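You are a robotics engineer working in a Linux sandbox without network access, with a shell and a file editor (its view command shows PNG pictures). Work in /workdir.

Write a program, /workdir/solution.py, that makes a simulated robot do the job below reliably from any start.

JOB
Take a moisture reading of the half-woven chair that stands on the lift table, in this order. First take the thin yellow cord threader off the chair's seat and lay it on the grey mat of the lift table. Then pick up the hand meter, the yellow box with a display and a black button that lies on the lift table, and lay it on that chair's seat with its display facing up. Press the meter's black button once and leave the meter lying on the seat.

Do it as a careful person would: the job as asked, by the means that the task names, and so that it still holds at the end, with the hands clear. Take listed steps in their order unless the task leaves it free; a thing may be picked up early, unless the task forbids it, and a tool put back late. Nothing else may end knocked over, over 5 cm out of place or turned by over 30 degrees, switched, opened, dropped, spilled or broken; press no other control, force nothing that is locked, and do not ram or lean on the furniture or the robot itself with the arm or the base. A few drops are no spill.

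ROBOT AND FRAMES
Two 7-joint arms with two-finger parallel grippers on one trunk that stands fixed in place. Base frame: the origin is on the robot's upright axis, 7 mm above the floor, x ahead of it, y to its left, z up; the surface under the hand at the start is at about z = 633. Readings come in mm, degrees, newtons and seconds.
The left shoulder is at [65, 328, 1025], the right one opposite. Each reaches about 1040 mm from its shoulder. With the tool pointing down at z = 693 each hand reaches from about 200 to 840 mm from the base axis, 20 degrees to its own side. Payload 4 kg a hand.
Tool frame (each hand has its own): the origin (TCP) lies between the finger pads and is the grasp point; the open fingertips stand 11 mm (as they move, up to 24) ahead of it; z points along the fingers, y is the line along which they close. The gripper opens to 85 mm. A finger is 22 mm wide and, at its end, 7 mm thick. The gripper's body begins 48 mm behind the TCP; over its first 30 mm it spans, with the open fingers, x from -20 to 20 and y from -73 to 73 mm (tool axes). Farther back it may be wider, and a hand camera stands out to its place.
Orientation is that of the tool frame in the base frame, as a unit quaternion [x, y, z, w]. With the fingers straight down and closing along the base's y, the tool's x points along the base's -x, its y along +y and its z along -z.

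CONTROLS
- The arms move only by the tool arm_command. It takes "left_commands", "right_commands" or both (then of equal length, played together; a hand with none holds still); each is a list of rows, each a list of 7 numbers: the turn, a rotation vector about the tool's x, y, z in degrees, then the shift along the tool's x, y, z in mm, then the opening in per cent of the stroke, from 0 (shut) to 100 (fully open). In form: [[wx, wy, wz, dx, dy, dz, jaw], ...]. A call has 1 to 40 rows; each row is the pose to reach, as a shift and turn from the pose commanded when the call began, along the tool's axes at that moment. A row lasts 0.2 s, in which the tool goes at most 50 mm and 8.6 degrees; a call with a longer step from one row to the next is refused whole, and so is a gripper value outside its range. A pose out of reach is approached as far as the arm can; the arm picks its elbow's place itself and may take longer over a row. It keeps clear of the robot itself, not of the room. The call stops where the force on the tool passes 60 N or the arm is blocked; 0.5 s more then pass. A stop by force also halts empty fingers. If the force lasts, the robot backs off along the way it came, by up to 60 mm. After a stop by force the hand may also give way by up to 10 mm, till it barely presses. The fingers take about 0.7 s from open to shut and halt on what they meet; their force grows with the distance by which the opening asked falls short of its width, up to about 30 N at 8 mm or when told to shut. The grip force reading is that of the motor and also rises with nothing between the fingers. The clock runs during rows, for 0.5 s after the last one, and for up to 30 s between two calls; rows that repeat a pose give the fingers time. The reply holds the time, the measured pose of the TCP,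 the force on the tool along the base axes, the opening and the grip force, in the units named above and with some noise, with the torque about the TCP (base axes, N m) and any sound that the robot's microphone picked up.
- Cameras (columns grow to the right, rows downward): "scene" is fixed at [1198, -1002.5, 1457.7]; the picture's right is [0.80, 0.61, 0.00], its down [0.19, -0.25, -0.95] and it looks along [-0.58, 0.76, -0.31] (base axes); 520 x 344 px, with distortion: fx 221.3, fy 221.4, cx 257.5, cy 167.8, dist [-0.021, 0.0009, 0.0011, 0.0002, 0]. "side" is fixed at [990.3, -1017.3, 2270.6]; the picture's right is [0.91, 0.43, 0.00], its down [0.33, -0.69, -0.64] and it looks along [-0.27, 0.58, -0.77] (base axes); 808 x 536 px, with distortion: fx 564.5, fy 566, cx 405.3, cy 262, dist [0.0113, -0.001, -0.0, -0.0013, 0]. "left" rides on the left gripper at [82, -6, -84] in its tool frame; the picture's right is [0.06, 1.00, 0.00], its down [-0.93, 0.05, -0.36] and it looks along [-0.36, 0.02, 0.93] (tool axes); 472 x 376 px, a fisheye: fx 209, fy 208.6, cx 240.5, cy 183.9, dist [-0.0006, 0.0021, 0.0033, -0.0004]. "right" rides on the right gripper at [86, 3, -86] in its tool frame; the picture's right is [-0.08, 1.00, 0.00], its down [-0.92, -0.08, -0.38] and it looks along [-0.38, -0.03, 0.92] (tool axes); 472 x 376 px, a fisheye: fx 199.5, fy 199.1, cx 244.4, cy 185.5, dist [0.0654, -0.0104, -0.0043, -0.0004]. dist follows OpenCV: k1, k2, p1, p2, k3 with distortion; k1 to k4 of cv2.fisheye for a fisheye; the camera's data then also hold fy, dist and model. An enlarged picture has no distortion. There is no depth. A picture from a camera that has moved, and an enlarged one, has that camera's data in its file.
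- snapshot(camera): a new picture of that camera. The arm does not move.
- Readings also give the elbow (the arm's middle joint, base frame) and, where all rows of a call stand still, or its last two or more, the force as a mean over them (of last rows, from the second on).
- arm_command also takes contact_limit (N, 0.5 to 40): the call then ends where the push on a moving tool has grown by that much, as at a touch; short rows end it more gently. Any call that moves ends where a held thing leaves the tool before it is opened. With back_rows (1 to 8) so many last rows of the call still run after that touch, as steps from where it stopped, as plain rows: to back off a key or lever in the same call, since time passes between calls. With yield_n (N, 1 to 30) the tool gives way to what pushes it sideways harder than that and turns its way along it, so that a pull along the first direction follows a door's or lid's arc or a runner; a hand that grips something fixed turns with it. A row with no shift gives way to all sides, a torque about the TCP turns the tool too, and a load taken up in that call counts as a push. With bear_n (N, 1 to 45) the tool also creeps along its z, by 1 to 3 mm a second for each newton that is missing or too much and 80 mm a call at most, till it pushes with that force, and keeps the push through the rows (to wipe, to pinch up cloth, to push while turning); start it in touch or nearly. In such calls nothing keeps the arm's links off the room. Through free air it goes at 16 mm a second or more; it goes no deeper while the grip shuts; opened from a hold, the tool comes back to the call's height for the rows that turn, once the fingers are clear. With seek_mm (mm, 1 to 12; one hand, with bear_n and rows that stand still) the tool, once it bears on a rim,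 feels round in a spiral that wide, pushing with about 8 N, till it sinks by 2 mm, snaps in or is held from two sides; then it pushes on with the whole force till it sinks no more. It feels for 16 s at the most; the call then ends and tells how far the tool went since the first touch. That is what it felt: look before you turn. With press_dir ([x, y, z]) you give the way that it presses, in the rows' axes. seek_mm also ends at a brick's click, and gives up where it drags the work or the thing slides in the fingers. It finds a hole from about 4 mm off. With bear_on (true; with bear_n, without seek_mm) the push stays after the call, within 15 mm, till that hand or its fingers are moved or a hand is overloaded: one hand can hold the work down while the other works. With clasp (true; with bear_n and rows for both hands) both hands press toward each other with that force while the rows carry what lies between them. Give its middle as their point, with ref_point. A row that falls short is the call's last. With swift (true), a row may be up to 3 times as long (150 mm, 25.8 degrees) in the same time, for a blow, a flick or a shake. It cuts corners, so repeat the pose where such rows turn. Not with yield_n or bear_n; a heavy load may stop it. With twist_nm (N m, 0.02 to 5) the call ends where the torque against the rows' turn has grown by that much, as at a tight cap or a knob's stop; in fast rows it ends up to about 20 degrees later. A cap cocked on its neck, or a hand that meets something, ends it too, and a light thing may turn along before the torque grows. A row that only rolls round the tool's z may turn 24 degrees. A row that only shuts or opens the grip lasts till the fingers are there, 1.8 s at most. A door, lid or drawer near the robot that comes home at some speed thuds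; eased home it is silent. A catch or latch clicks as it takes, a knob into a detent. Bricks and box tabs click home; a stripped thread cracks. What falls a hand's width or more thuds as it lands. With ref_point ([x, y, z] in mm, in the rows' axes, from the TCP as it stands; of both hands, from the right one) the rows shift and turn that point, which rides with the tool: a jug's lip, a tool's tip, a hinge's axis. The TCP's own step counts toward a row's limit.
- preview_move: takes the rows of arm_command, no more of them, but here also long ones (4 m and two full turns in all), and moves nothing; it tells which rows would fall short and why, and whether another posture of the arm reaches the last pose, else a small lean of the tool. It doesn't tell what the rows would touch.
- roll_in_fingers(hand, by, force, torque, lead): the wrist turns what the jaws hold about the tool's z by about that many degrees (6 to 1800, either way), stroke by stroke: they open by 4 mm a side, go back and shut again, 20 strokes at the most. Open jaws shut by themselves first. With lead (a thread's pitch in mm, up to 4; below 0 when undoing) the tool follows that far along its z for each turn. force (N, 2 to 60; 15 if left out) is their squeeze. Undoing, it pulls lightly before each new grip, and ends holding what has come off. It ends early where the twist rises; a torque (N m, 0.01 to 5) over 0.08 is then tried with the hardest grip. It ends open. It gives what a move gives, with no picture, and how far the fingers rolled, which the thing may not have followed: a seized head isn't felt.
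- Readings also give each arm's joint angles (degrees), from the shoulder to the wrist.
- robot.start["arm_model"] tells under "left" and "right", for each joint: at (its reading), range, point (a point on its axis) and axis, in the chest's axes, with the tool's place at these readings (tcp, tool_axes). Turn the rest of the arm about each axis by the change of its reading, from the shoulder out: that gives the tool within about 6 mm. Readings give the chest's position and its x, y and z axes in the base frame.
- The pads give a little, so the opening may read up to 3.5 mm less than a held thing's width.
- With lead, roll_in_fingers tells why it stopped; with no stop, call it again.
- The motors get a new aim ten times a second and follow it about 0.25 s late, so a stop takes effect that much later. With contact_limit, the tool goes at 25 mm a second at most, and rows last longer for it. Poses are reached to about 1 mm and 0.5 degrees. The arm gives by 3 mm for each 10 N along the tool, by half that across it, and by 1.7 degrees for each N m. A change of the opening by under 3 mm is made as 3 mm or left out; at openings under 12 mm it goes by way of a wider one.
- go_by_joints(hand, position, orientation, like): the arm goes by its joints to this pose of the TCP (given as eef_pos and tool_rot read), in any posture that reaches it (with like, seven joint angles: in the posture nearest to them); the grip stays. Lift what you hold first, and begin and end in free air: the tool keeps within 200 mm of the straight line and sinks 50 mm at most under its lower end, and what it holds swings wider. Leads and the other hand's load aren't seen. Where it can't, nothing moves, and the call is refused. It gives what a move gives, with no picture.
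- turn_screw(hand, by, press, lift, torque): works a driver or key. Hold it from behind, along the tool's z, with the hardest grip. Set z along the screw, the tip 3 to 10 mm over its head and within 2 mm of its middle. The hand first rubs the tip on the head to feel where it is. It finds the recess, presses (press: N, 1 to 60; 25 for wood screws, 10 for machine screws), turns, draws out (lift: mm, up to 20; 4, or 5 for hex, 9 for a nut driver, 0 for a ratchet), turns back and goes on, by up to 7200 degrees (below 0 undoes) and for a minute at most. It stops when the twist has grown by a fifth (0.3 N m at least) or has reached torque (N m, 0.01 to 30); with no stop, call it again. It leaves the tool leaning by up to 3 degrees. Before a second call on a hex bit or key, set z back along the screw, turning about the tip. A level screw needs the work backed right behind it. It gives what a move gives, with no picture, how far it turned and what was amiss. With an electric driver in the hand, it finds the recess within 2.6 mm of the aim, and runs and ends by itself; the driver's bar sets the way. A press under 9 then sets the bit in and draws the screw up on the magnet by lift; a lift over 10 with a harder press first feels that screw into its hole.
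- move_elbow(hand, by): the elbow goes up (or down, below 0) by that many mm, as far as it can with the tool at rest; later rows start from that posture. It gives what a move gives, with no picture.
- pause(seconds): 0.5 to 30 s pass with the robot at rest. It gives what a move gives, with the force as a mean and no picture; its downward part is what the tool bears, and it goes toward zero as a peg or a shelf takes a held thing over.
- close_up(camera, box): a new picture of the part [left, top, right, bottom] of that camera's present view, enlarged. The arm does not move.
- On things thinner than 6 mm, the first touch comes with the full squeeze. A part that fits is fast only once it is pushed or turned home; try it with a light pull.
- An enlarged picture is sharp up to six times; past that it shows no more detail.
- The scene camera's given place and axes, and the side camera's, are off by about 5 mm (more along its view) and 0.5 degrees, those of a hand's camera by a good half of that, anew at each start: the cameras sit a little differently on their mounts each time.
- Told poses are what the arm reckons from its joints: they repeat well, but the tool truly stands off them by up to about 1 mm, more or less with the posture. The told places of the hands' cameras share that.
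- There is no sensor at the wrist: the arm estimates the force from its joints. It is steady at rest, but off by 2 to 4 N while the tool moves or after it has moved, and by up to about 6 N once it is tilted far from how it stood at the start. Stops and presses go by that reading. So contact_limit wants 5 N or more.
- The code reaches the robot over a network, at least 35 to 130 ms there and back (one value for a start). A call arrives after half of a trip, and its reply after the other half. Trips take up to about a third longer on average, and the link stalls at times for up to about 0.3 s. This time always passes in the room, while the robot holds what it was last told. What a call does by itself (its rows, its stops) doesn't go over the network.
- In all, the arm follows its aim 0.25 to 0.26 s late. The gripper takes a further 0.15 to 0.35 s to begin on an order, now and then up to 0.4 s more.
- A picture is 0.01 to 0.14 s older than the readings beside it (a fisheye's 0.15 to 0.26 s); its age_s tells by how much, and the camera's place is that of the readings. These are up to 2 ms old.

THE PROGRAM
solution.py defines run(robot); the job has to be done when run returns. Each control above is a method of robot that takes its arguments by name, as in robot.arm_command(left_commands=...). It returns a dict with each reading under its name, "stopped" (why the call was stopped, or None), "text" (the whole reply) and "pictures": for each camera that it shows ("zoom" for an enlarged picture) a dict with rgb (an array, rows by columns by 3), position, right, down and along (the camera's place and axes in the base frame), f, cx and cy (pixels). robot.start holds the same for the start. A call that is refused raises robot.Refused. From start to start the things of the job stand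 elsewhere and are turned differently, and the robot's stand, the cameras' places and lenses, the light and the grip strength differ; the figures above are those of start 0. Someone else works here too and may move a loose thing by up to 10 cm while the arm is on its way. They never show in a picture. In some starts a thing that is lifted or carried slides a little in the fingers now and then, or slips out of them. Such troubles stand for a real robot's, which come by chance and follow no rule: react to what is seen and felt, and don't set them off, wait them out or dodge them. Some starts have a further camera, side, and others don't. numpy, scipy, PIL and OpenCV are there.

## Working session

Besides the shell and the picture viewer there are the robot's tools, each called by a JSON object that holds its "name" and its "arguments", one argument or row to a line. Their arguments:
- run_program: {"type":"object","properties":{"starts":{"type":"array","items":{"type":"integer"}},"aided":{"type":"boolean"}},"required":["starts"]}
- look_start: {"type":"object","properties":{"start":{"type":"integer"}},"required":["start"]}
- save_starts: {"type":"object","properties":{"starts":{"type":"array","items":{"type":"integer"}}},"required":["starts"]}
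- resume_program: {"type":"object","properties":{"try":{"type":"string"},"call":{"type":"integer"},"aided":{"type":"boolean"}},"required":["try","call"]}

Start 0 reads:
clock: 0.0
left_eef_pos: [374.1, 335.5, 1129.0]
left_tool_rot: [-0.001, 1.0, 0.0, 0.0]
left_force: [0.0, 0.0, 0.0]
left_torque: [0.0, 0.0, 0.0]
left_finger_gap: 85.3
left_finger_force: 0.2
left_joint angles: [109.1, -33.3, 66.6, 92.8, 30.8, 100.1, 139.5]
left_elbow: [142.1, 540.9, 1380.0]
right_eef_pos: [373.6, -335.4, 1129.2]
right_tool_rot: [0.0, 1.0, 0.0, 0.0]
right_force: [0.0, 0.0, 0.0]
right_torque: [0.0, 0.0, 0.0]
right_finger_gap: 85.3
right_finger_force: 0.0
right_joint angles: [116.8, -42.0, 60.0, 92.7, 37.4, 107.4, 128.2]
right_elbow: [193.0, -573.8, 1341.0]
chest position: [-0.1, 0.0, 1024.8]
chest axes: [[1.0, 0.0, 0.0], [0.0, 1.0, 0.0], [0.0, 0.0, 1.0]]
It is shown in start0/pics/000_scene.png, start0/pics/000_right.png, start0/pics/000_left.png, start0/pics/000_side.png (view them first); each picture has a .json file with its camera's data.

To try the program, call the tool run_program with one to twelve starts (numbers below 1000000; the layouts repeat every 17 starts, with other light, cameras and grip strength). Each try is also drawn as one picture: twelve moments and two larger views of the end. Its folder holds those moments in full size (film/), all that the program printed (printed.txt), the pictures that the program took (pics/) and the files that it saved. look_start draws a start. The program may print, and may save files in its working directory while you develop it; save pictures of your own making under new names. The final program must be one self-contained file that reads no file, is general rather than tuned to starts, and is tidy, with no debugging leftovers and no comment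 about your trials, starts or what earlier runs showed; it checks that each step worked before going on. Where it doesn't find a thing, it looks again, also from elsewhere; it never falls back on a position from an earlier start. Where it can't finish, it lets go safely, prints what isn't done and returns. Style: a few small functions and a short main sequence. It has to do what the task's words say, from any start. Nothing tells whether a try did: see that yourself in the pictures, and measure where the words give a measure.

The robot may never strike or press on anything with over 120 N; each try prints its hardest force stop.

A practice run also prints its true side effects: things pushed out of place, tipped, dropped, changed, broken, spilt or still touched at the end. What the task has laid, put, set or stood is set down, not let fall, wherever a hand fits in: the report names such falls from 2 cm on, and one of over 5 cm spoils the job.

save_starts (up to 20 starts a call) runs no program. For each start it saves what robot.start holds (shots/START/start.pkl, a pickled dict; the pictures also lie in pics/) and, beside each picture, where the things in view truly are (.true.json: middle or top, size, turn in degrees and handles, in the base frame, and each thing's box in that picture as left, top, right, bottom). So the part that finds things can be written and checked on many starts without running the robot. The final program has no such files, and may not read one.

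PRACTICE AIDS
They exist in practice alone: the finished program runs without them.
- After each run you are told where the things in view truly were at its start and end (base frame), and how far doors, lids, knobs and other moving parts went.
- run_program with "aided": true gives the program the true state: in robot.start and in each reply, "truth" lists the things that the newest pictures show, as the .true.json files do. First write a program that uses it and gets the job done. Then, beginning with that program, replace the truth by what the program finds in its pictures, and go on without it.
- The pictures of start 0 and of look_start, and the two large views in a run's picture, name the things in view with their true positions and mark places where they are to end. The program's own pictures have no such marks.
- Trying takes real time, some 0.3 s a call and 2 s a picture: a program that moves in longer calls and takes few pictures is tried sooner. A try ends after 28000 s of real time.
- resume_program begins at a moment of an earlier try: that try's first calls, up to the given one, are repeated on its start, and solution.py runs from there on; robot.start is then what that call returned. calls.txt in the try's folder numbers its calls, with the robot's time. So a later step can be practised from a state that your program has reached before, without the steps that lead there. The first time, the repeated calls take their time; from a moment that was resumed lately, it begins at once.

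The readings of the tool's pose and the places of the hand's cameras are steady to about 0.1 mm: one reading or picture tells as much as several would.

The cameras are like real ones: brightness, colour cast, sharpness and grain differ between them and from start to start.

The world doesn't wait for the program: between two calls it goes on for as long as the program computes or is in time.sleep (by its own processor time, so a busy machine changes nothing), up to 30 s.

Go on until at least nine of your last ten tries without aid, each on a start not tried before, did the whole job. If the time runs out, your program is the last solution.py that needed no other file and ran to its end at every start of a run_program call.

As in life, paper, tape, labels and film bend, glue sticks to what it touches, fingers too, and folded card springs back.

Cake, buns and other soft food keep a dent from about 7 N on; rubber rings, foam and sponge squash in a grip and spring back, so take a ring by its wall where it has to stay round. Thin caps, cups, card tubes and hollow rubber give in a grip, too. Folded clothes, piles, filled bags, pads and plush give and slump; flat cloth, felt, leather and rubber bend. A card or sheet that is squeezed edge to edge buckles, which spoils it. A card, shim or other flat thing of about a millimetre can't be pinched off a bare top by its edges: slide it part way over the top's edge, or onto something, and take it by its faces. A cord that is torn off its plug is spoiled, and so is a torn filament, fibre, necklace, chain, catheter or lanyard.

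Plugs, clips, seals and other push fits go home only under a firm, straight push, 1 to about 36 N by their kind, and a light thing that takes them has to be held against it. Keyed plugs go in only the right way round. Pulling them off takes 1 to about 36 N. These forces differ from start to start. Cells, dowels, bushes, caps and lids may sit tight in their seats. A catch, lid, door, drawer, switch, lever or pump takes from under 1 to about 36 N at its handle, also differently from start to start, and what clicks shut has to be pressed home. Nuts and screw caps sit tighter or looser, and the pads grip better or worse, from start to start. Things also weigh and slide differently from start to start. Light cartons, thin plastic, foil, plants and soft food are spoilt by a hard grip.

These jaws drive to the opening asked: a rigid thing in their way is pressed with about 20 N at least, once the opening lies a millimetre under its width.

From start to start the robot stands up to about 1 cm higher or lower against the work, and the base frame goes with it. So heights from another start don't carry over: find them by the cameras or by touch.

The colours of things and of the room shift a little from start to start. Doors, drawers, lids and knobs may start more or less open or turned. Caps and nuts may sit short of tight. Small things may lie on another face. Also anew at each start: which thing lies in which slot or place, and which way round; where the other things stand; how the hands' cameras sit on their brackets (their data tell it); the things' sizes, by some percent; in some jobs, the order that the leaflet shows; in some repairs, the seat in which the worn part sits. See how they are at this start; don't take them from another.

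```bash
cd /workdir && ls -laR . | head -50 && cat start0/pics/*.json; nproc; free -g; python3 -c "import cv2, numpy, scipy; print(cv2.__version__, numpy.__version__, scipy.__version__)"; python3 --version; pip list 2>/dev/null
```

```text
.:
total 16
drwxr-xr-x  4 agent agent 4096 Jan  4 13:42 .
drwxr-xr-x 22 root  root  4096 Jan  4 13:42 ..
drwxr-xr-x  2 agent agent 4096 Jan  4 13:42 pics
drwxr-xr-x  3 agent agent 4096 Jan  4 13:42 start0

./pics:
total 8
drwxr-xr-x 2 agent agent 4096 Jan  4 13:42 .
drwxr-xr-x 4 agent agent 4096 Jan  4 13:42 ..

./start0:
total 12
drwxr-xr-x 3 agent agent 4096 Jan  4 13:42 .
drwxr-xr-x 4 agent agent 4096 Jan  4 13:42 ..
drwxr-xr-x 2 agent agent 4096 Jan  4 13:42 pics

./start0/pics:
total 1588
drwxr-xr-x 2 agent agent   4096 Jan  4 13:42 .
drwxr-xr-x 3 agent agent   4096 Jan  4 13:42 ..
-rw-r--r-- 1 agent agent    273 Jan  1  1970 000_left.json
-rw-r--r-- 1 agent agent 292708 Jan  1  1970 000_left.png
-rw-r--r-- 1 agent agent    276 Jan  1  1970 000_right.json
-rw-r--r-- 1 agent agent 275966 Jan  1  1970 000_right.png
-rw-r--r-- 1 agent agent    274 Jan  1  1970 000_scene.json
-rw-r--r-- 1 agent agent 297302 Jan  1  1970 000_scene.png
-rw-r--r-- 1 agent agent    273 Jan  1  1970 000_side.json
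-rw-r--r-- 1 agent agent 727433 Jan  1  1970 000_side.png
{"position": [293.5, 329.6, 1212.4], "right": [-0.0602, 0.9982, 0.0039], "down": [0.9321, 0.0548, 0.3582], "along": [0.3573, 0.0251, -0.9337], "f": 209.0, "cx": 240.5, "cy": 183.9, "fy": 208.6, "dist": [-0.0006, 0.0021, 0.0033, -0.0004], "model": "fisheye", "age_s": 0.177}{"position": [288.4, -332.8, 1215.5], "right": [0.0858, 0.9963, 0.0024], "down": [0.9195, -0.0801, 0.3851], "along": [0.3838, -0.0309, -0.9229], "f": 199.5, "cx": 244.4, "cy": 185.5, "fy": 199.1, "dist": [0.0654, -0.0104, -0.0043, -0.0004], "model": "fisheye", "age_s": 0.163}{"position": [1198.0, -1002.5, 1457.7], "right": [0.7954, 0.6061, 0.0], "down": [0.188, -0.2467, -0.9507], "along": [-0.5762, 0.7562, -0.3102], "f": 221.3, "cx": 257.5, "cy": 167.8, "fy": 221.4, "dist": [-0.021, 0.0009, 0.0011, 0.0002, 0], "model": "radial", "age_s": 0.092}{"position": [990.3, -1017.3, 2270.6], "right": [0.9051, 0.4251, 0.0], "down": [0.3263, -0.6948, -0.6409], "along": [-0.2724, 0.5801, -0.7676], "f": 564.5, "cx": 405.3, "cy": 262.0, "fy": 566.0, "dist": [0.0113, -0.001, -0.0, -0.0013, 0], "model": "radial", "age_s": 0.076}2
               total        used        free      shared  buff/cache   available
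Mem:               3           0           3           0           0           3
Swap:              0           0           0
4.12.0 2.3.5 1.16.1
Python 3.13.15
```

View /workdir/start0/pics/000_scene.png

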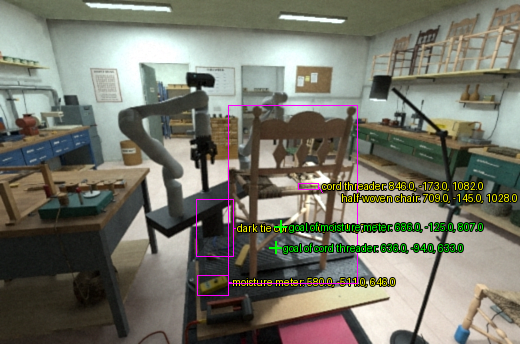

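View /workdir/start0/pics/000_right.png

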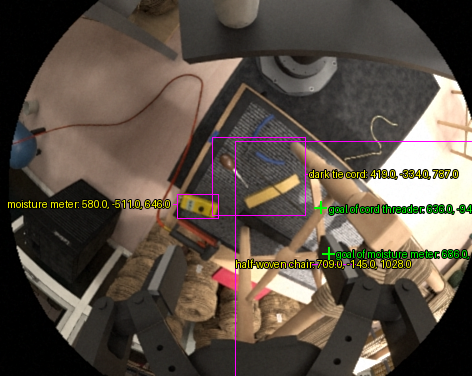

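View /workdir/start0/pics/000_left.png

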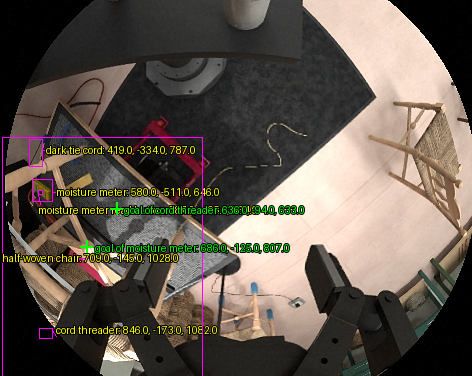

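View /workdir/start0/pics/000_side.png

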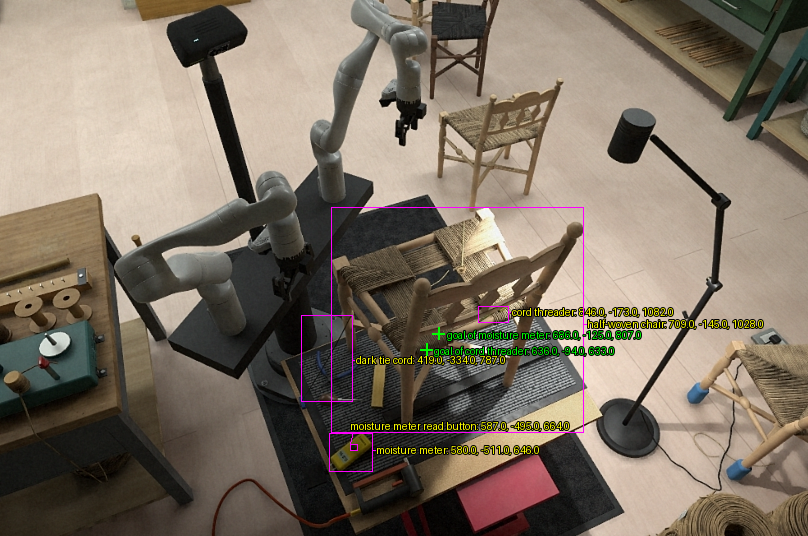

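{"name": "save_starts", "arguments": {
  "starts": [0,1,2,3,4,5,6,7,8,9,10,11,12,13,14,15,16]
}}

```text
shots/0: start.pkl, pics/000_scene.true.json, pics/000_right.true.json, pics/000_left.true.json, pics/000_side.true.json
shots/1: start.pkl, pics/000_scene.true.json, pics/000_right.true.json, pics/000_left.true.json, pics/000_side.true.json
shots/2: start.pkl, pics/000_scene.true.json, pics/000_right.true.json, pics/000_left.true.json, pics/000_side.true.json
shots/3: start.pkl, pics/000_scene.true.json, pics/000_right.true.json, pics/000_left.true.json, pics/000_side.true.json
shots/4: start.pkl, pics/000_scene.true.json, pics/000_right.true.json, pics/000_left.true.json, pics/000_side.true.json
shots/5: start.pkl, pics/000_scene.true.json, pics/000_right.true.json, pics/000_left.true.json, pics/000_side.true.json
shots/6: start.pkl, pics/000_scene.true.json, pics/000_right.true.json, pics/000_left.true.json, pics/000_side.true.json
shots/7: start.pkl, pics/000_scene.true.json, pics/000_right.true.json, pics/000_left.true.json, pics/000_side.true.json
shots/8: start.pkl, pics/000_scene.true.json, pics/000_right.true.json, pics/000_left.true.json, pics/000_side.true.json
shots/9: start.pkl, pics/000_scene.true.json, pics/000_right.true.json, pics/000_left.true.json, pics/000_side.true.json
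shots/10: start.pkl, pics/000_scene.true.json, pics/000_right.true.json, pics/000_left.true.json, pics/000_side.true.json
shots/11: start.pkl, pics/000_scene.true.json, pics/000_right.true.json, pics/000_left.true.json, pics/000_side.true.json
shots/12: start.pkl, pics/000_scene.true.json, pics/000_right.true.json, pics/000_left.true.json, pics/000_side.true.json
shots/13: start.pkl, pics/000_scene.true.json, pics/000_right.true.json, pics/000_left.true.json, pics/000_side.true.json
shots/14: start.pkl, pics/000_scene.true.json, pics/000_right.true.json, pics/000_left.true.json, pics/000_side.true.json
shots/15: start.pkl, pics/000_scene.true.json, pics/000_right.true.json, pics/000_left.true.json, pics/000_side.true.json
shots/16: start.pkl, pics/000_scene.true.json, pics/000_right.true.json, pics/000_left.true.json, pics/000_side.true.json
```

```bash
cd /workdir && ls shots/0/pics; for c in scene right left side; do cat shots/0/pics/000_$c.true.json; echo; done; python3 -c "
import pickle
d=pickle.load(open('shots/0/start.pkl','rb'))
for k,v in d.items():
    if k=='pictures':
        for c,p in v.items(): print(c,{a:(b if a!='rgb' else b.shape) for a,b in p.items()})
    else: print(k,v)
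"
```

```text
000_left.json
000_left.png
000_left.true.json
000_right.json
000_right.png
000_right.true.json
000_scene.json
000_scene.png
000_scene.true.json
000_side.json
000_side.png
000_side.true.json
{"time_s": 0.0, "things": [{"name": "cord threader", "centre": [846.0, -173.0, 1082.0], "size": [97.0, 21.0, 16.0], "yaw": -119.0, "tilt": 11, "foot_top_z": [1072.0, 1091.0], "box": [298, 183, 318, 189]}, {"name": "lift table mat", "top": [636.0, -94.0, 633.0], "size": [760.0, 260.0], "yaw": -133.0}, {"name": "moisture meter", "centre": [580.0, -511.0, 646.0], "size": [50.0, 134.0, 26.0], "yaw": 156.0, "tilt": 0, "foot_top_z": [633.0, 659.0], "box": [197, 275, 228, 295]}, {"name": "half-woven chair", "centre": [709.0, -145.0, 1028.0], "size": [494.0, 428.0, 790.0], "yaw": -130.0, "tilt": 0, "foot_top_z": [633.0, 1423.0], "box": [228, 105, 357, 283]}, {"name": "moisture meter read button", "centre": [587.0, -495.0, 664.0], "handles": [[587.0, -495.0, 669.0]], "moves": "slides", "axis": [0.0, 0.0, -1.0], "now": -0.0, "shut_open": [0.0, 4.0]}, {"name": "dark tie cord", "centre": [419.0, -334.0, 787.0], "corners": [[368.0, -429.0, 648.0], [466.0, -247.0, 932.0], [466.0, -247.0, 932.0], [368.0, -429.0, 648.0]], "top_z": 932.0, "box": [196, 199, 233, 256]}]}
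{"time_s": 0.0, "things": [{"name": "cord threader", "centre": [846.0, -173.0, 1082.0], "size": [97.0, 21.0, 16.0], "yaw": -119.0, "tilt": 11, "foot_top_z": [1072.0, 1091.0]}, {"name": "lift table mat", "top": [636.0, -94.0, 633.0], "size": [760.0, 260.0], "yaw": -133.0}, {"name": "moisture meter", "centre": [580.0, -511.0, 646.0], "size": [50.0, 134.0, 26.0], "yaw": 156.0, "tilt": 0, "foot_top_z": [633.0, 659.0], "box": [177, 194, 218, 218]}, {"name": "half-woven chair", "centre": [709.0, -145.0, 1028.0], "size": [494.0, 428.0, 790.0], "yaw": -130.0, "tilt": 0, "foot_top_z": [633.0, 1423.0], "box": [235, 141, 480, 390]}, {"name": "moisture meter read button", "centre": [587.0, -495.0, 664.0], "handles": [[587.0, -495.0, 669.0]], "moves": "slides", "axis": [0.0, 0.0, -1.0], "now": -0.0, "shut_open": [0.0, 4.0]}, {"name": "dark tie cord", "centre": [419.0, -334.0, 787.0], "corners": [[368.0, -429.0, 648.0], [466.0, -247.0, 932.0], [466.0, -247.0, 932.0], [368.0, -429.0, 648.0]], "top_z": 932.0, "box": [212, 137, 305, 215]}]}
{"time_s": 0.0, "things": [{"name": "cord threader", "centre": [846.0, -173.0, 1082.0], "size": [97.0, 21.0, 16.0], "yaw": -119.0, "tilt": 11, "foot_top_z": [1072.0, 1091.0], "box": [39, 328, 52, 338]}, {"name": "lift table mat", "top": [636.0, -94.0, 633.0], "size": [760.0, 260.0], "yaw": -133.0}, {"name": "moisture meter", "centre": [580.0, -511.0, 646.0], "size": [50.0, 134.0, 26.0], "yaw": 156.0, "tilt": 0, "foot_top_z": [633.0, 659.0], "box": [32, 179, 52, 201]}, {"name": "half-woven chair", "centre": [709.0, -145.0, 1028.0], "size": [494.0, 428.0, 790.0], "yaw": -130.0, "tilt": 0, "foot_top_z": [633.0, 1423.0], "box": [2, 137, 202, 383]}, {"name": "moisture meter read button", "centre": [587.0, -495.0, 664.0], "handles": [[587.0, -495.0, 669.0]],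 "moves": "slides", "axis": [0.0, 0.0, -1.0], "now": -0.0, "shut_open": [0.0, 4.0], "box": [38, 190, 42, 194]}, {"name": "dark tie cord", "centre": [419.0, -334.0, 787.0], "corners": [[368.0, -429.0, 648.0], [466.0, -247.0, 932.0], [466.0, -247.0, 932.0], [368.0, -429.0, 648.0]], "top_z": 932.0, "box": [29, 139, 42, 166]}]}
{"time_s": 0.0, "things": [{"name": "cord threader", "centre": [846.0, -173.0, 1082.0], "size": [97.0, 21.0, 16.0], "yaw": -119.0, "tilt": 11, "foot_top_z": [1072.0, 1091.0], "box": [478, 306, 508, 322]}, {"name": "lift table mat", "top": [636.0, -94.0, 633.0], "size": [760.0, 260.0], "yaw": -133.0}, {"name": "moisture meter", "centre": [580.0, -511.0, 646.0], "size": [50.0, 134.0, 26.0], "yaw": 156.0, "tilt": 0, "foot_top_z": [633.0, 659.0], "box": [329, 433, 372, 471]}, {"name": "half-woven chair", "centre": [709.0, -145.0, 1028.0], "size": [494.0, 428.0, 790.0], "yaw": -130.0, "tilt": 0, "foot_top_z": [633.0, 1423.0], "box": [331, 207, 583, 432]}, {"name": "moisture meter read button", "centre": [587.0, -495.0, 664.0], "handles": [[587.0, -495.0, 669.0]], "moves": "slides", "axis": [0.0, 0.0, -1.0], "now": -0.0, "shut_open": [0.0, 4.0], "box": [350, 444, 357, 450]}, {"name": "dark tie cord", "centre": [419.0, -334.0, 787.0], "corners": [[368.0, -429.0, 648.0], [466.0, -247.0, 932.0], [466.0, -247.0, 932.0], [368.0, -429.0, 648.0]], "top_z": 932.0, "box": [301, 315, 352, 401]}]}
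stopped None
text clock: 0.0
left_eef_pos: [374.1, 335.5, 1129.0]
left_tool_rot: [-0.001, 1.0, 0.0, 0.0]
left_force: [0.0, 0.0, 0.0]
left_torque: [0.0, 0.0, 0.0]
left_finger_gap: 85.3
left_finger_force: 0.2
left_joint angles: [109.1, -33.3, 66.6, 92.8, 30.8, 100.1, 139.5]
left_elbow: [142.1, 540.9, 1380.0]
right_eef_pos: [373.6, -335.4, 1129.2]
right_tool_rot: [0.0, 1.0, 0.0, 0.0]
right_force: [0.0, 0.0, 0.0]
right_torque: [0.0, 0.0, 0.0]
right_finger_gap: 85.3
right_finger_force: 0.0
right_joint angles: [116.8, -42.0, 60.0, 92.7, 37.4, 107.4, 128.2]
right_elbow: [193.0, -573.8, 1341.0]
chest position: [-0.1, 0.0, 1024.8]
chest axes: [[1.0, 0.0, 0.0], [0.0, 1.0, 0.0], [0.0, 0.0, 1.0]]
clock 0.0
left_eef_pos [374.1, 335.5, 1129.0]
left_tool_rot [-0.001, 1.0, 0.0, 0.0]
left_force [0.0, 0.0, 0.0]
left_torque [0.0, 0.0, 0.0]
left_finger_gap 85.3
left_finger_force 0.2
left_joint angles [109.1, -33.3, 66.6, 92.8, 30.8, 100.1, 139.5]
left_elbow [142.1, 540.9, 1380.0]
right_eef_pos [373.6, -335.4, 1129.2]
right_tool_rot [0.0, 1.0, 0.0, 0.0]
right_force [0.0, 0.0, 0.0]
right_torque [0.0, 0.0, 0.0]
right_finger_gap 85.3
right_finger_force 0.0
right_joint angles [116.8, -42.0, 60.0, 92.7, 37.4, 107.4, 128.2]
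right_elbow [193.0, -573.8, 1341.0]
chest position [-0.1, 0.0, 1024.8]
chest axes [[1.0, 0.0, 0.0], [0.0, 1.0, 0.0], [0.0, 0.0, 1.0]]
scene {'position': array([ 1198. , -1002.5,  1457.7]), 'right': array([0.7954, 0.6061, 0.    ]), 'down': array([ 0.188 , -0.2467, -0.9507]), 'along': array([-0.5762,  0.7562, -0.3102]), 'f': 221.3, 'cx': 257.5, 'cy': 167.8, 'fy': 221.4, 'dist': array([-0.021 ,  0.0009,  0.0011,  0.0002,  0.    ]), 'model': 'radial', 'age_s': 0.092, 'rgb': (344, 520, 3)}
right {'position': array([ 288.4, -332.8, 1215.5]), 'right': array([0.0858, 0.9963, 0.0024]), 'down': array([ 0.9195, -0.0801,  0.3851]), 'along': array([ 0.3838, -0.0309, -0.9229]), 'f': 199.5, 'cx': 244.4, 'cy': 185.5, 'fy': 199.1, 'dist': array([ 0.0654, -0.0104, -0.0043, -0.0004]), 'model': 'fisheye', 'age_s': 0.163, 'rgb': (376, 472, 3)}
left {'position': array([ 293.5,  329.6, 1212.4]), 'right': array([-0.0602,  0.9982,  0.0039]), 'down': array([0.9321, 0.0548, 0.3582]), 'along': array([ 0.3573,  0.0251, -0.9337]), 'f': 209.0, 'cx': 240.5, 'cy': 183.9, 'fy': 208.6, 'dist': array([-0.0006,  0.0021,  0.0033, -0.0004]), 'model': 'fisheye', 'age_s': 0.177, 'rgb': (376, 472, 3)}
side {'position': array([  990.3, -1017.3,  2270.6]), 'right': array([0.9051, 0.4251, 0.    ]), 'down': array([ 0.3263, -0.6948, -0.6409]), 'along': array([-0.2724,  0.5801, -0.7676]), 'f': 564.5, 'cx': 405.3, 'cy': 262.0, 'fy': 566.0, 'dist': array([ 0.0113, -0.001 , -0.    , -0.0013,  0.    ]), 'model': 'radial', 'age_s': 0.076, 'rgb': (536, 808, 3)}
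arm_model {'left': {'at': [109.06, -33.26, 66.55, 92.8, 30.76, 100.14, 139.47], 'range': [[-175.0, 175.0], [-126.0, 126.0], [-175.0, 175.0], [2.0, 145.0], [-175.0, 175.0], [-117.0, 117.0], [-175.0, 175.0]], 'point': [[60.0, 330.0, -128.4], [65.1, 328.2, 0.0], [108.8, 435.2, 175.9], [142.5, 540.5, 355.0], [294.6, 403.6, 395.1], [373.8, 335.8, 413.9], [373.8, 335.6, 246.5]], 'axis': [[0.0, 0.0, -1.0], [0.9452, -0.3265, 0.0], [0.1791, 0.5184, 0.8361], [0.6266, 0.5951, -0.5032], [0.7488, -0.6386, 0.1771], [0.6489, 0.7609, 0.0001], [0.0008, -0.0006, -1.0]], 'slides': [False, False, False, False, False, False, False], 'tcp': [373.9, 335.5, 104.4], 'tool_axes': [[-1.0, -0.0013, -0.0008], [-0.0013, 1.0, -0.0006], [0.0008, -0.0006, -1.0]]}, 'right': {'at': [116.84, -42.01, 60.02, 92.74, 37.38, 107.36, 128.17], 'range': [[-175.0, 175.0], [-126.0, 126.0], [-175.0, 175.0], [2.0, 145.0], [-175.0, 175.0], [-117.0, 117.0], [-175.0, 175.0]], 'point': [[60.0, -330.0, -128.4], [64.8, -327.6, 0.0], [134.1, -450.3, 156.3], [192.9, -573.7, 316.3], [311.2, -415.1, 382.2], [373.6, -335.6, 413.9], [373.4, -335.4, 246.4]], 'axis': [[0.0, 0.0, 1.0], [-0.8923, -0.4515, 0.0], [-0.3022, 0.5971, -0.7431], [-0.7365, 0.3487, 0.5797], [-0.5901, -0.7502, -0.2984], [-0.786, 0.6182, 0.0002], [0.0002, -0.0001, 1.0]], 'slides': [False, False, False, False, False, False, False], 'tcp': [373.4, -335.4, 104.4], 'tool_axes': [[-1.0, 0.0002, 0.0002], [0.0002, 1.0, 0.0001], [-0.0002, 0.0001, -1.0]]}}
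```

```bash
cd /workdir && python3 -c "
import json,pickle
for s in range(17):
    t=json.load(open(f'shots/{s}/pics/000_scene.true.json'))['things']
    d=pickle.load(open(f'shots/{s}/start.pkl','rb'))
    print('---',s,d['left_eef_pos'],d['right_eef_pos'],d['chest position'],d['pictures']['scene']['position'],d['pictures']['side']['position'])
    for x in t:
        print('  ',{k:v for k,v in x.items() if k not in('box','moves','axis','shut_open')})
"
```

```text
--- 0 [374.1, 335.5, 1129.0] [373.6, -335.4, 1129.2] [-0.1, 0.0, 1024.8] [ 1198.  -1002.5  1457.7] [  990.3 -1017.3  2270.6]
   {'name': 'cord threader', 'centre': [846.0, -173.0, 1082.0], 'size': [97.0, 21.0, 16.0], 'yaw': -119.0, 'tilt': 11, 'foot_top_z': [1072.0, 1091.0]}
   {'name': 'lift table mat', 'top': [636.0, -94.0, 633.0], 'size': [760.0, 260.0], 'yaw': -133.0}
   {'name': 'moisture meter', 'centre': [580.0, -511.0, 646.0], 'size': [50.0, 134.0, 26.0], 'yaw': 156.0, 'tilt': 0, 'foot_top_z': [633.0, 659.0]}
   {'name': 'half-woven chair', 'centre': [709.0, -145.0, 1028.0], 'size': [494.0, 428.0, 790.0], 'yaw': -130.0, 'tilt': 0, 'foot_top_z': [633.0, 1423.0]}
   {'name': 'moisture meter read button', 'centre': [587.0, -495.0, 664.0], 'handles': [[587.0, -495.0, 669.0]], 'now': -0.0}
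   {'name': 'dark tie cord', 'centre': [419.0, -334.0, 787.0], 'corners': [[368.0, -429.0, 648.0], [466.0, -247.0, 932.0], [466.0, -247.0, 932.0], [368.0, -429.0, 648.0]], 'top_z': 932.0}
--- 1 [373.9, 336.0, 1128.9] [373.4, -335.7, 1129.0] [-0.1, -0.2, 1024.7] [ -114.5 -1084.6  1442.8] [  60.4 -754.7 2064.9]
   {'name': 'cord threader', 'centre': [846.0, -342.0, 1092.0], 'size': [102.0, 22.0, 14.0], 'yaw': -128.0, 'tilt': 11, 'foot_top_z': [1083.0, 1101.0]}
   {'name': 'lift table mat', 'top': [650.0, -231.0, 644.0], 'size': [760.0, 260.0], 'yaw': -142.0}
   {'name': 'moisture meter', 'centre': [514.0, -594.0, 657.0], 'size': [50.0, 134.0, 26.0], 'yaw': 103.0, 'tilt': 0, 'foot_top_z': [644.0, 670.0]}
   {'name': 'half-woven chair', 'centre': [715.0, -293.0, 1039.0], 'size': [494.0, 428.0, 790.0], 'yaw': -139.0, 'tilt': 0, 'foot_top_z': [644.0, 1434.0]}
   {'name': 'moisture meter read button', 'centre': [530.0, -591.0, 675.0], 'handles': [[530.0, -591.0, 680.0]], 'now': -0.0}
   {'name': 'dark tie cord', 'centre': [398.0, -435.0, 798.0], 'corners': [[333.0, -520.0, 659.0], [459.0, -356.0, 943.0], [459.0, -356.0, 943.0], [333.0, -520.0, 659.0]], 'top_z': 943.0}
--- 2 [373.9, 335.3, 1129.2] [373.3, -335.5, 1129.1] [0.1, 0.0, 1024.6] [1173.4 1136.6 1717.1] [2111.5 -180.2 2255.2]
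   {'name': 'cord threader', 'centre': [821.0, -317.0, 1080.0], 'size': [109.0, 23.0, 14.0], 'yaw': -122.0, 'tilt': 11, 'foot_top_z': [1071.0, 1089.0]}
   {'name': 'lift table mat', 'top': [616.0, -224.0, 632.0], 'size': [760.0, 260.0], 'yaw': -136.0}
   {'name': 'moisture meter', 'centre': [536.0, -589.0, 645.0], 'size': [50.0, 134.0, 26.0], 'yaw': 36.0, 'tilt': 0, 'foot_top_z': [632.0, 658.0]}
   {'name': 'half-woven chair', 'centre': [686.0, -279.0, 1027.0], 'size': [494.0, 428.0, 790.0], 'yaw': -134.0, 'tilt': 0, 'foot_top_z': [632.0, 1422.0]}
   {'name': 'moisture meter read button', 'centre': [546.0, -602.0, 663.0], 'handles': [[546.0, -602.0, 668.0]], 'now': -0.0}
   {'name': 'dark tie cord', 'centre': [384.0, -450.0, 786.0], 'corners': [[327.0, -541.0, 647.0], [436.0, -365.0, 931.0], [436.0, -365.0, 931.0], [327.0, -541.0, 647.0]], 'top_z': 931.0}
--- 3 [374.0, 335.6, 1129.4] [372.9, -335.1, 1129.0] [0.0, 0.2, 1024.8] [1963.2  -99.6 1512.4] [ 455.3 1365.3 1811. ]
   {'name': 'cord threader', 'centre': [879.0, 434.0, 1097.0], 'size': [109.0, 23.0, 14.0], 'yaw': -161.0, 'tilt': 11, 'foot_top_z': [1088.0, 1106.0]}
   {'name': 'lift table mat', 'top': [778.0, 635.0, 649.0], 'size': [760.0, 260.0], 'yaw': -175.0}
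   {'name': 'moisture meter', 'centre': [452.0, 398.0, 662.0], 'size': [50.0, 134.0, 26.0], 'yaw': 10.0, 'tilt': 0, 'foot_top_z': [649.0, 675.0]}
   {'name': 'half-woven chair', 'centre': [797.0, 548.0, 1044.0], 'size': [494.0, 428.0, 790.0], 'yaw': -173.0, 'tilt': 0, 'foot_top_z': [649.0, 1439.0]}
   {'name': 'moisture meter read button', 'centre': [455.0, 381.0, 680.0], 'handles': [[455.0, 381.0, 685.0]], 'now': -0.0}
   {'name': 'dark tie cord', 'centre': [455.0, 605.0, 803.0], 'corners': [[353.0, 570.0, 664.0], [549.0, 638.0, 948.0], [549.0, 638.0, 948.0], [353.0, 570.0, 664.0]], 'top_z': 948.0}
--- 4 [373.6, 336.3, 1129.2] [373.4, -335.5, 1129.1] [-0.1, 0.2, 1024.6] [1303.   739.6 1533.6] [1399.  -341.7 1875.8]
   {'name': 'cord threader', 'centre': [828.0, -177.0, 1092.0], 'size': [102.0, 22.0, 15.0], 'yaw': -122.0, 'tilt': 11, 'foot_top_z': [1083.0, 1102.0]}
   {'name': 'lift table mat', 'top': [622.0, -88.0, 644.0], 'size': [760.0, 260.0], 'yaw': -135.0}
   {'name': 'moisture meter', 'centre': [551.0, -455.0, 657.0], 'size': [50.0, 134.0, 26.0], 'yaw': -133.0, 'tilt': 0, 'foot_top_z': [644.0, 670.0]}
   {'name': 'half-woven chair', 'centre': [693.0, -142.0, 1039.0], 'size': [494.0, 428.0, 790.0], 'yaw': -133.0, 'tilt': 0, 'foot_top_z': [644.0, 1434.0]}
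   {'name': 'moisture meter read button', 'centre': [539.0, -443.0, 675.0], 'handles': [[539.0, -443.0, 680.0]], 'now': -0.0}
   {'name': 'dark tie cord', 'centre': [393.0, -317.0, 798.0], 'corners': [[338.0, -409.0, 659.0], [444.0, -232.0, 943.0], [444.0, -232.0, 943.0], [338.0, -409.0, 659.0]], 'top_z': 943.0}
--- 5 [373.8, 335.3, 1129.5] [373.5, -335.5, 1129.2] [-0.0, 0.1, 1024.9] [ 1240.3 -1054.7  1380.8] [2128.5 -258.3 2247.7]
   {'name': 'cord threader', 'centre': [823.0, -321.0, 1082.0], 'size': [96.0, 21.0, 15.0], 'yaw': -128.0, 'tilt': 11, 'foot_top_z': [1073.0, 1092.0]}
   {'name': 'lift table mat', 'top': [628.0, -211.0, 634.0], 'size': [760.0, 260.0], 'yaw': -141.0}
   {'name': 'moisture meter', 'centre': [482.0, -603.0, 647.0], 'size': [50.0, 134.0, 26.0], 'yaw': 22.0, 'tilt': 0, 'foot_top_z': [634.0, 660.0]}
   {'name': 'half-woven chair', 'centre': [693.0, -273.0, 1029.0], 'size': [494.0, 428.0, 790.0], 'yaw': -139.0, 'tilt': 0, 'foot_top_z': [634.0, 1424.0]}
   {'name': 'moisture meter read button', 'centre': [489.0, -618.0, 665.0], 'handles': [[489.0, -618.0, 670.0]], 'now': -0.0}
   {'name': 'dark tie cord', 'centre': [377.0, -416.0, 788.0], 'corners': [[312.0, -501.0, 649.0], [437.0, -336.0, 933.0], [437.0, -336.0, 933.0], [312.0, -501.0, 649.0]], 'top_z': 933.0}
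--- 6 [373.0, 335.2, 1129.0] [373.6, -335.4, 1129.5] [-0.1, 0.2, 1024.8] [ -610.6 -1101.8  1382.7] [ 959.3 -883.  1905.4]
   {'name': 'cord threader', 'centre': [802.0, -305.0, 1084.0], 'size': [103.0, 22.0, 14.0], 'yaw': -127.0, 'tilt': 11, 'foot_top_z': [1074.0, 1093.0]}
   {'name': 'lift table mat', 'top': [605.0, -196.0, 635.0], 'size': [760.0, 260.0], 'yaw': -141.0}
   {'name': 'moisture meter', 'centre': [445.0, -546.0, 648.0], 'size': [50.0, 134.0, 26.0], 'yaw': 125.0, 'tilt': 0, 'foot_top_z': [635.0, 661.0]}
   {'name': 'half-woven chair', 'centre': [670.0, -257.0, 1031.0], 'size': [494.0, 428.0, 790.0], 'yaw': -138.0, 'tilt': 0, 'foot_top_z': [635.0, 1426.0]}
   {'name': 'moisture meter read button', 'centre': [459.0, -537.0, 667.0], 'handles': [[459.0, -537.0, 671.0]], 'now': -0.0}
   {'name': 'dark tie cord', 'centre': [356.0, -403.0, 790.0], 'corners': [[292.0, -490.0, 650.0], [415.0, -323.0, 935.0], [415.0, -323.0, 935.0], [292.0, -490.0, 650.0]], 'top_z': 935.0}
--- 7 [374.3, 336.1, 1129.1] [373.5, -335.1, 1129.3] [-0.1, -0.1, 1024.8] [ 804.5  990.  1400.4] [ 929.1 -916.2 1892.2]
   {'name': 'cord threader', 'centre': [775.0, -288.0, 1080.0], 'size': [110.0, 23.0, 15.0], 'yaw': -125.0, 'tilt': 11, 'foot_top_z': [1071.0, 1090.0]}
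   {'name': 'lift table mat', 'top': [575.0, -185.0, 632.0], 'size': [760.0, 260.0], 'yaw': -139.0}
   {'name': 'moisture meter', 'centre': [460.0, -559.0, 645.0], 'size': [50.0, 134.0, 26.0], 'yaw': 52.0, 'tilt': 0, 'foot_top_z': [632.0, 658.0]}
   {'name': 'half-woven chair', 'centre': [642.0, -244.0, 1027.0], 'size': [494.0, 428.0, 790.0], 'yaw': -137.0, 'tilt': 0, 'foot_top_z': [632.0, 1422.0]}
   {'name': 'moisture meter read button', 'centre': [474.0, -569.0, 663.0], 'handles': [[474.0, -569.0, 668.0]], 'now': -0.0}
   {'name': 'dark tie cord', 'centre': [332.0, -399.0, 786.0], 'corners': [[270.0, -487.0, 647.0], [388.0, -317.0, 931.0], [388.0, -317.0, 931.0], [270.0, -487.0, 647.0]], 'top_z': 931.0}
--- 8 [374.6, 336.0, 1129.3] [373.7, -335.3, 1128.8] [-0.1, -0.1, 1024.9] [ 976.3  991.9 1439.2] [2106.6  152.  2215.4]
   {'name': 'cord threader', 'centre': [810.0, -146.0, 1084.0], 'size': [106.0, 23.0, 15.0], 'yaw': -120.0, 'tilt': 11, 'foot_top_z': [1074.0, 1093.0]}
   {'name': 'lift table mat', 'top': [600.0, -63.0, 635.0], 'size': [760.0, 260.0], 'yaw': -134.0}
   {'name': 'moisture meter', 'centre': [562.0, -442.0, 648.0], 'size': [50.0, 134.0, 26.0], 'yaw': -134.0, 'tilt': 0, 'foot_top_z': [635.0, 661.0]}
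   {'name': 'half-woven chair', 'centre': [673.0, -115.0, 1030.0], 'size': [494.0, 428.0, 790.0], 'yaw': -131.0, 'tilt': 0, 'foot_top_z': [635.0, 1426.0]}
   {'name': 'moisture meter read button', 'centre': [550.0, -430.0, 666.0], 'handles': [[550.0, -430.0, 671.0]], 'now': -0.0}
   {'name': 'dark tie cord', 'centre': [380.0, -300.0, 789.0], 'corners': [[327.0, -394.0, 650.0], [428.0, -213.0, 935.0], [428.0, -213.0, 935.0], [327.0, -394.0, 650.0]], 'top_z': 935.0}
--- 9 [373.7, 335.4, 1129.0] [373.3, -335.6, 1129.4] [0.1, 0.2, 1024.8] [   89.4 -1128.1  1510.7] [1529.7  -94.8 1770.1]
   {'name': 'cord threader', 'centre': [813.0, -231.0, 1090.0], 'size': [105.0, 22.0, 14.0], 'yaw': -120.0, 'tilt': 11, 'foot_top_z': [1081.0, 1099.0]}
   {'name': 'lift table mat', 'top': [605.0, -147.0, 642.0], 'size': [760.0, 260.0], 'yaw': -134.0}
   {'name': 'moisture meter', 'centre': [526.0, -545.0, 655.0], 'size': [50.0, 134.0, 26.0], 'yaw': 37.0, 'tilt': 0, 'foot_top_z': [642.0, 668.0]}
   {'name': 'half-woven chair', 'centre': [677.0, -200.0, 1037.0], 'size': [494.0, 428.0, 790.0], 'yaw': -131.0, 'tilt': 0, 'foot_top_z': [642.0, 1433.0]}
   {'name': 'moisture meter read button', 'centre': [536.0, -559.0, 674.0], 'handles': [[536.0, -559.0, 678.0]], 'now': -0.0}
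   {'name': 'dark tie cord', 'centre': [382.0, -383.0, 796.0], 'corners': [[329.0, -477.0, 657.0], [431.0, -297.0, 942.0], [431.0, -297.0, 942.0], [329.0, -477.0, 657.0]], 'top_z': 942.0}
--- 10 [373.4, 335.9, 1129.3] [373.6, -335.3, 1129.2] [0.1, 0.1, 1024.7] [ 1188.8 -1083.8  1397.3] [1168.1  468.6 1937.7]
   {'name': 'cord threader', 'centre': [768.0, -326.0, 1091.0], 'size': [101.0, 22.0, 15.0], 'yaw': -127.0, 'tilt': 11, 'foot_top_z': [1082.0, 1100.0]}
   {'name': 'lift table mat', 'top': [571.0, -219.0, 643.0], 'size': [760.0, 260.0], 'yaw': -140.0}
   {'name': 'moisture meter', 'centre': [439.0, -630.0, 656.0], 'size': [50.0, 134.0, 26.0], 'yaw': -126.0, 'tilt': 0, 'foot_top_z': [643.0, 669.0]}
   {'name': 'half-woven chair', 'centre': [637.0, -280.0, 1038.0], 'size': [494.0, 428.0, 790.0], 'yaw': -138.0, 'tilt': 0, 'foot_top_z': [643.0, 1433.0]}
   {'name': 'moisture meter read button', 'centre': [425.0, -620.0, 674.0], 'handles': [[425.0, -620.0, 679.0]], 'now': -0.0}
   {'name': 'dark tie cord', 'centre': [323.0, -428.0, 797.0], 'corners': [[260.0, -515.0, 658.0], [382.0, -348.0, 942.0], [382.0, -348.0, 942.0], [260.0, -515.0, 658.0]], 'top_z': 942.0}
--- 11 [373.7, 335.4, 1129.1] [373.5, -335.7, 1129.2] [-0.1, -0.1, 1024.8] [ 1244.2 -1028.8  1428.7] [ -85.8 -820.1 1851.1]
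   {'name': 'cord threader', 'centre': [856.0, -278.0, 1083.0], 'size': [100.0, 21.0, 16.0], 'yaw': -125.0, 'tilt': 11, 'foot_top_z': [1072.0, 1093.0]}
   {'name': 'lift table mat', 'top': [656.0, -177.0, 633.0], 'size': [760.0, 260.0], 'yaw': -139.0}
   {'name': 'moisture meter', 'centre': [554.0, -563.0, 646.0], 'size': [50.0, 134.0, 26.0], 'yaw': 113.0, 'tilt': 0, 'foot_top_z': [633.0, 659.0]}
   {'name': 'half-woven chair', 'centre': [724.0, -235.0, 1029.0], 'size': [494.0, 428.0, 790.0], 'yaw': -137.0, 'tilt': 0, 'foot_top_z': [633.0, 1424.0]}
   {'name': 'moisture meter read button', 'centre': [570.0, -557.0, 665.0], 'handles': [[570.0, -557.0, 669.0]], 'now': -0.0}
   {'name': 'dark tie cord', 'centre': [414.0, -391.0, 788.0], 'corners': [[353.0, -480.0, 649.0], [470.0, -310.0, 933.0], [470.0, -310.0, 933.0], [353.0, -480.0, 649.0]], 'top_z': 933.0}
--- 12 [373.7, 335.7, 1129.0] [373.3, -335.1, 1129.3] [0.0, 0.0, 1024.9] [1583.  -498.5 1363.3] [ 864.4  793.5 1885.7]
   {'name': 'cord threader', 'centre': [798.0, -140.0, 1088.0], 'size': [95.0, 20.0, 15.0], 'yaw': -116.0, 'tilt': 11, 'foot_top_z': [1078.0, 1097.0]}
   {'name': 'lift table mat', 'top': [585.0, -72.0, 639.0], 'size': [760.0, 260.0], 'yaw': -130.0}
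   {'name': 'moisture meter', 'centre': [568.0, -486.0, 652.0], 'size': [50.0, 134.0, 26.0], 'yaw': -50.0, 'tilt': 0, 'foot_top_z': [639.0, 665.0]}
   {'name': 'half-woven chair', 'centre': [661.0, -119.0, 1035.0], 'size': [494.0, 428.0, 790.0], 'yaw': -127.0, 'tilt': 0, 'foot_top_z': [639.0, 1430.0]}
   {'name': 'dark tie cord', 'centre': [380.0, -323.0, 794.0], 'corners': [[334.0, -421.0, 654.0], [423.0, -233.0, 939.0], [423.0, -233.0, 939.0], [334.0, -421.0, 654.0]], 'top_z': 939.0}
--- 13 [373.8, 335.5, 1129.5] [373.5, -334.6, 1129.4] [-0.1, 0.1, 1024.9] [1297.9 -947.1 1430.1] [  65.4 -904.5 1839.9]
   {'name': 'cord threader', 'centre': [844.0, -167.0, 1090.0], 'size': [96.0, 21.0, 15.0], 'yaw': -114.0, 'tilt': 11, 'foot_top_z': [1080.0, 1099.0]}
   {'name': 'lift table mat', 'top': [629.0, -104.0, 641.0], 'size': [760.0, 260.0], 'yaw': -128.0}
   {'name': 'moisture meter', 'centre': [601.0, -516.0, 654.0], 'size': [50.0, 134.0, 26.0], 'yaw': 119.0, 'tilt': 0, 'foot_top_z': [641.0, 667.0]}
   {'name': 'half-woven chair', 'centre': [706.0, -149.0, 1037.0], 'size': [494.0, 428.0, 790.0], 'yaw': -126.0, 'tilt': 0, 'foot_top_z': [641.0, 1432.0]}
   {'name': 'moisture meter read button', 'centre': [616.0, -508.0, 673.0], 'handles': [[616.0, -508.0, 677.0]], 'now': -0.0}
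   {'name': 'dark tie cord', 'centre': [431.0, -360.0, 796.0], 'corners': [[387.0, -458.0, 657.0], [471.0, -269.0, 941.0], [471.0, -269.0, 941.0], [387.0, -458.0, 657.0]], 'top_z': 941.0}
--- 14 [374.0, 335.6, 1129.5] [372.8, -335.0, 1128.9] [-0.1, -0.1, 1024.7] [1587.3 -806.1 1386.6] [ 323.7 1051.6 2013.7]
   {'name': 'cord threader', 'centre': [903.0, 301.0, 1097.0], 'size': [96.0, 20.0, 16.0], 'yaw': -167.0, 'tilt': 11, 'foot_top_z': [1087.0, 1106.0]}
   {'name': 'lift table mat', 'top': [822.0, 510.0, 648.0], 'size': [760.0, 260.0], 'yaw': 179.0}
   {'name': 'moisture meter', 'centre': [502.0, 300.0, 661.0], 'size': [50.0, 134.0, 26.0], 'yaw': 149.0, 'tilt': 0, 'foot_top_z': [648.0, 674.0]}
   {'name': 'half-woven chair', 'centre': [833.0, 422.0, 1043.0], 'size': [494.0, 428.0, 790.0], 'yaw': -178.0, 'tilt': 0, 'foot_top_z': [648.0, 1438.0]}
   {'name': 'moisture meter read button', 'centre': [510.0, 315.0, 679.0], 'handles': [[510.0, 315.0, 684.0]], 'now': -0.0}
   {'name': 'dark tie cord', 'centre': [498.0, 513.0, 802.0], 'corners': [[393.0, 488.0, 663.0], [594.0, 536.0, 947.0], [594.0, 536.0, 947.0], [393.0, 488.0, 663.0]], 'top_z': 947.0}
--- 15 [373.5, 335.3, 1129.0] [373.3, -335.4, 1129.4] [-0.1, -0.1, 1024.8] [ 1123.4 -1509.6  1436.6] [1006.9 -900.7 1900.6]
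   {'name': 'cord threader', 'centre': [810.0, -346.0, 1080.0], 'size': [105.0, 22.0, 14.0], 'yaw': -125.0, 'tilt': 11, 'foot_top_z': [1071.0, 1089.0]}
   {'name': 'lift table mat', 'top': [609.0, -244.0, 632.0], 'size': [760.0, 260.0], 'yaw': -139.0}
   {'name': 'moisture meter', 'centre': [457.0, -602.0, 645.0], 'size': [50.0, 134.0, 26.0], 'yaw': 130.0, 'tilt': 0, 'foot_top_z': [632.0, 658.0]}
   {'name': 'half-woven chair', 'centre': [677.0, -303.0, 1027.0], 'size': [494.0, 428.0, 790.0], 'yaw': -136.0, 'tilt': 0, 'foot_top_z': [632.0, 1422.0]}
   {'name': 'moisture meter read button', 'centre': [470.0, -591.0, 663.0], 'handles': [[470.0, -591.0, 668.0]], 'now': -0.0}
   {'name': 'dark tie cord', 'centre': [368.0, -460.0, 786.0], 'corners': [[307.0, -548.0, 647.0], [424.0, -378.0, 931.0], [424.0, -378.0, 931.0], [307.0, -548.0, 647.0]], 'top_z': 931.0}
--- 16 [374.2, 335.4, 1129.1] [373.7, -335.4, 1129.4] [0.1, 0.0, 1024.9] [ -267.4 -1333.1  1623.6] [ 900.7 -885.4 1964.5]
   {'name': 'cord threader', 'centre': [819.0, -247.0, 1083.0], 'size': [101.0, 22.0, 15.0], 'yaw': -121.0, 'tilt': 11, 'foot_top_z': [1073.0, 1092.0]}
   {'name': 'lift table mat', 'top': [611.0, -161.0, 634.0], 'size': [760.0, 260.0], 'yaw': -134.0}
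   {'name': 'moisture meter', 'centre': [526.0, -574.0, 647.0], 'size': [50.0, 134.0, 26.0], 'yaw': 50.0, 'tilt': 0, 'foot_top_z': [634.0, 660.0]}
   {'name': 'half-woven chair', 'centre': [683.0, -214.0, 1029.0], 'size': [494.0, 428.0, 790.0], 'yaw': -132.0, 'tilt': 0, 'foot_top_z': [634.0, 1424.0]}
   {'name': 'moisture meter read button', 'centre': [539.0, -585.0, 665.0], 'handles': [[539.0, -585.0, 670.0]], 'now': -0.0}
   {'name': 'dark tie cord', 'centre': [386.0, -394.0, 788.0], 'corners': [[333.0, -487.0, 649.0], [436.0, -309.0, 933.0], [436.0, -309.0, 933.0], [333.0, -487.0, 649.0]], 'top_z': 933.0}
```

```bash
cd /workdir && mkdir -p tmp && python3 -c "
import cv2, numpy as np
for name,cam in (('side','side'),):
  ims=[cv2.imread(f'shots/{s}/pics/000_{cam}.png') for s in range(17)]
  for k in range(3):
    sub=ims[k*6:k*6+6]
    while len(sub)<6: sub.append(np.zeros_like(sub[0]))
    sub=[i[100:,150:700] for i in sub]
    cv2.imwrite(f'tmp/{name}{k}.png',np.vstack([np.hstack(sub[:3]),np.hstack(sub[3:])]))
"
```

```text
(no output)
```

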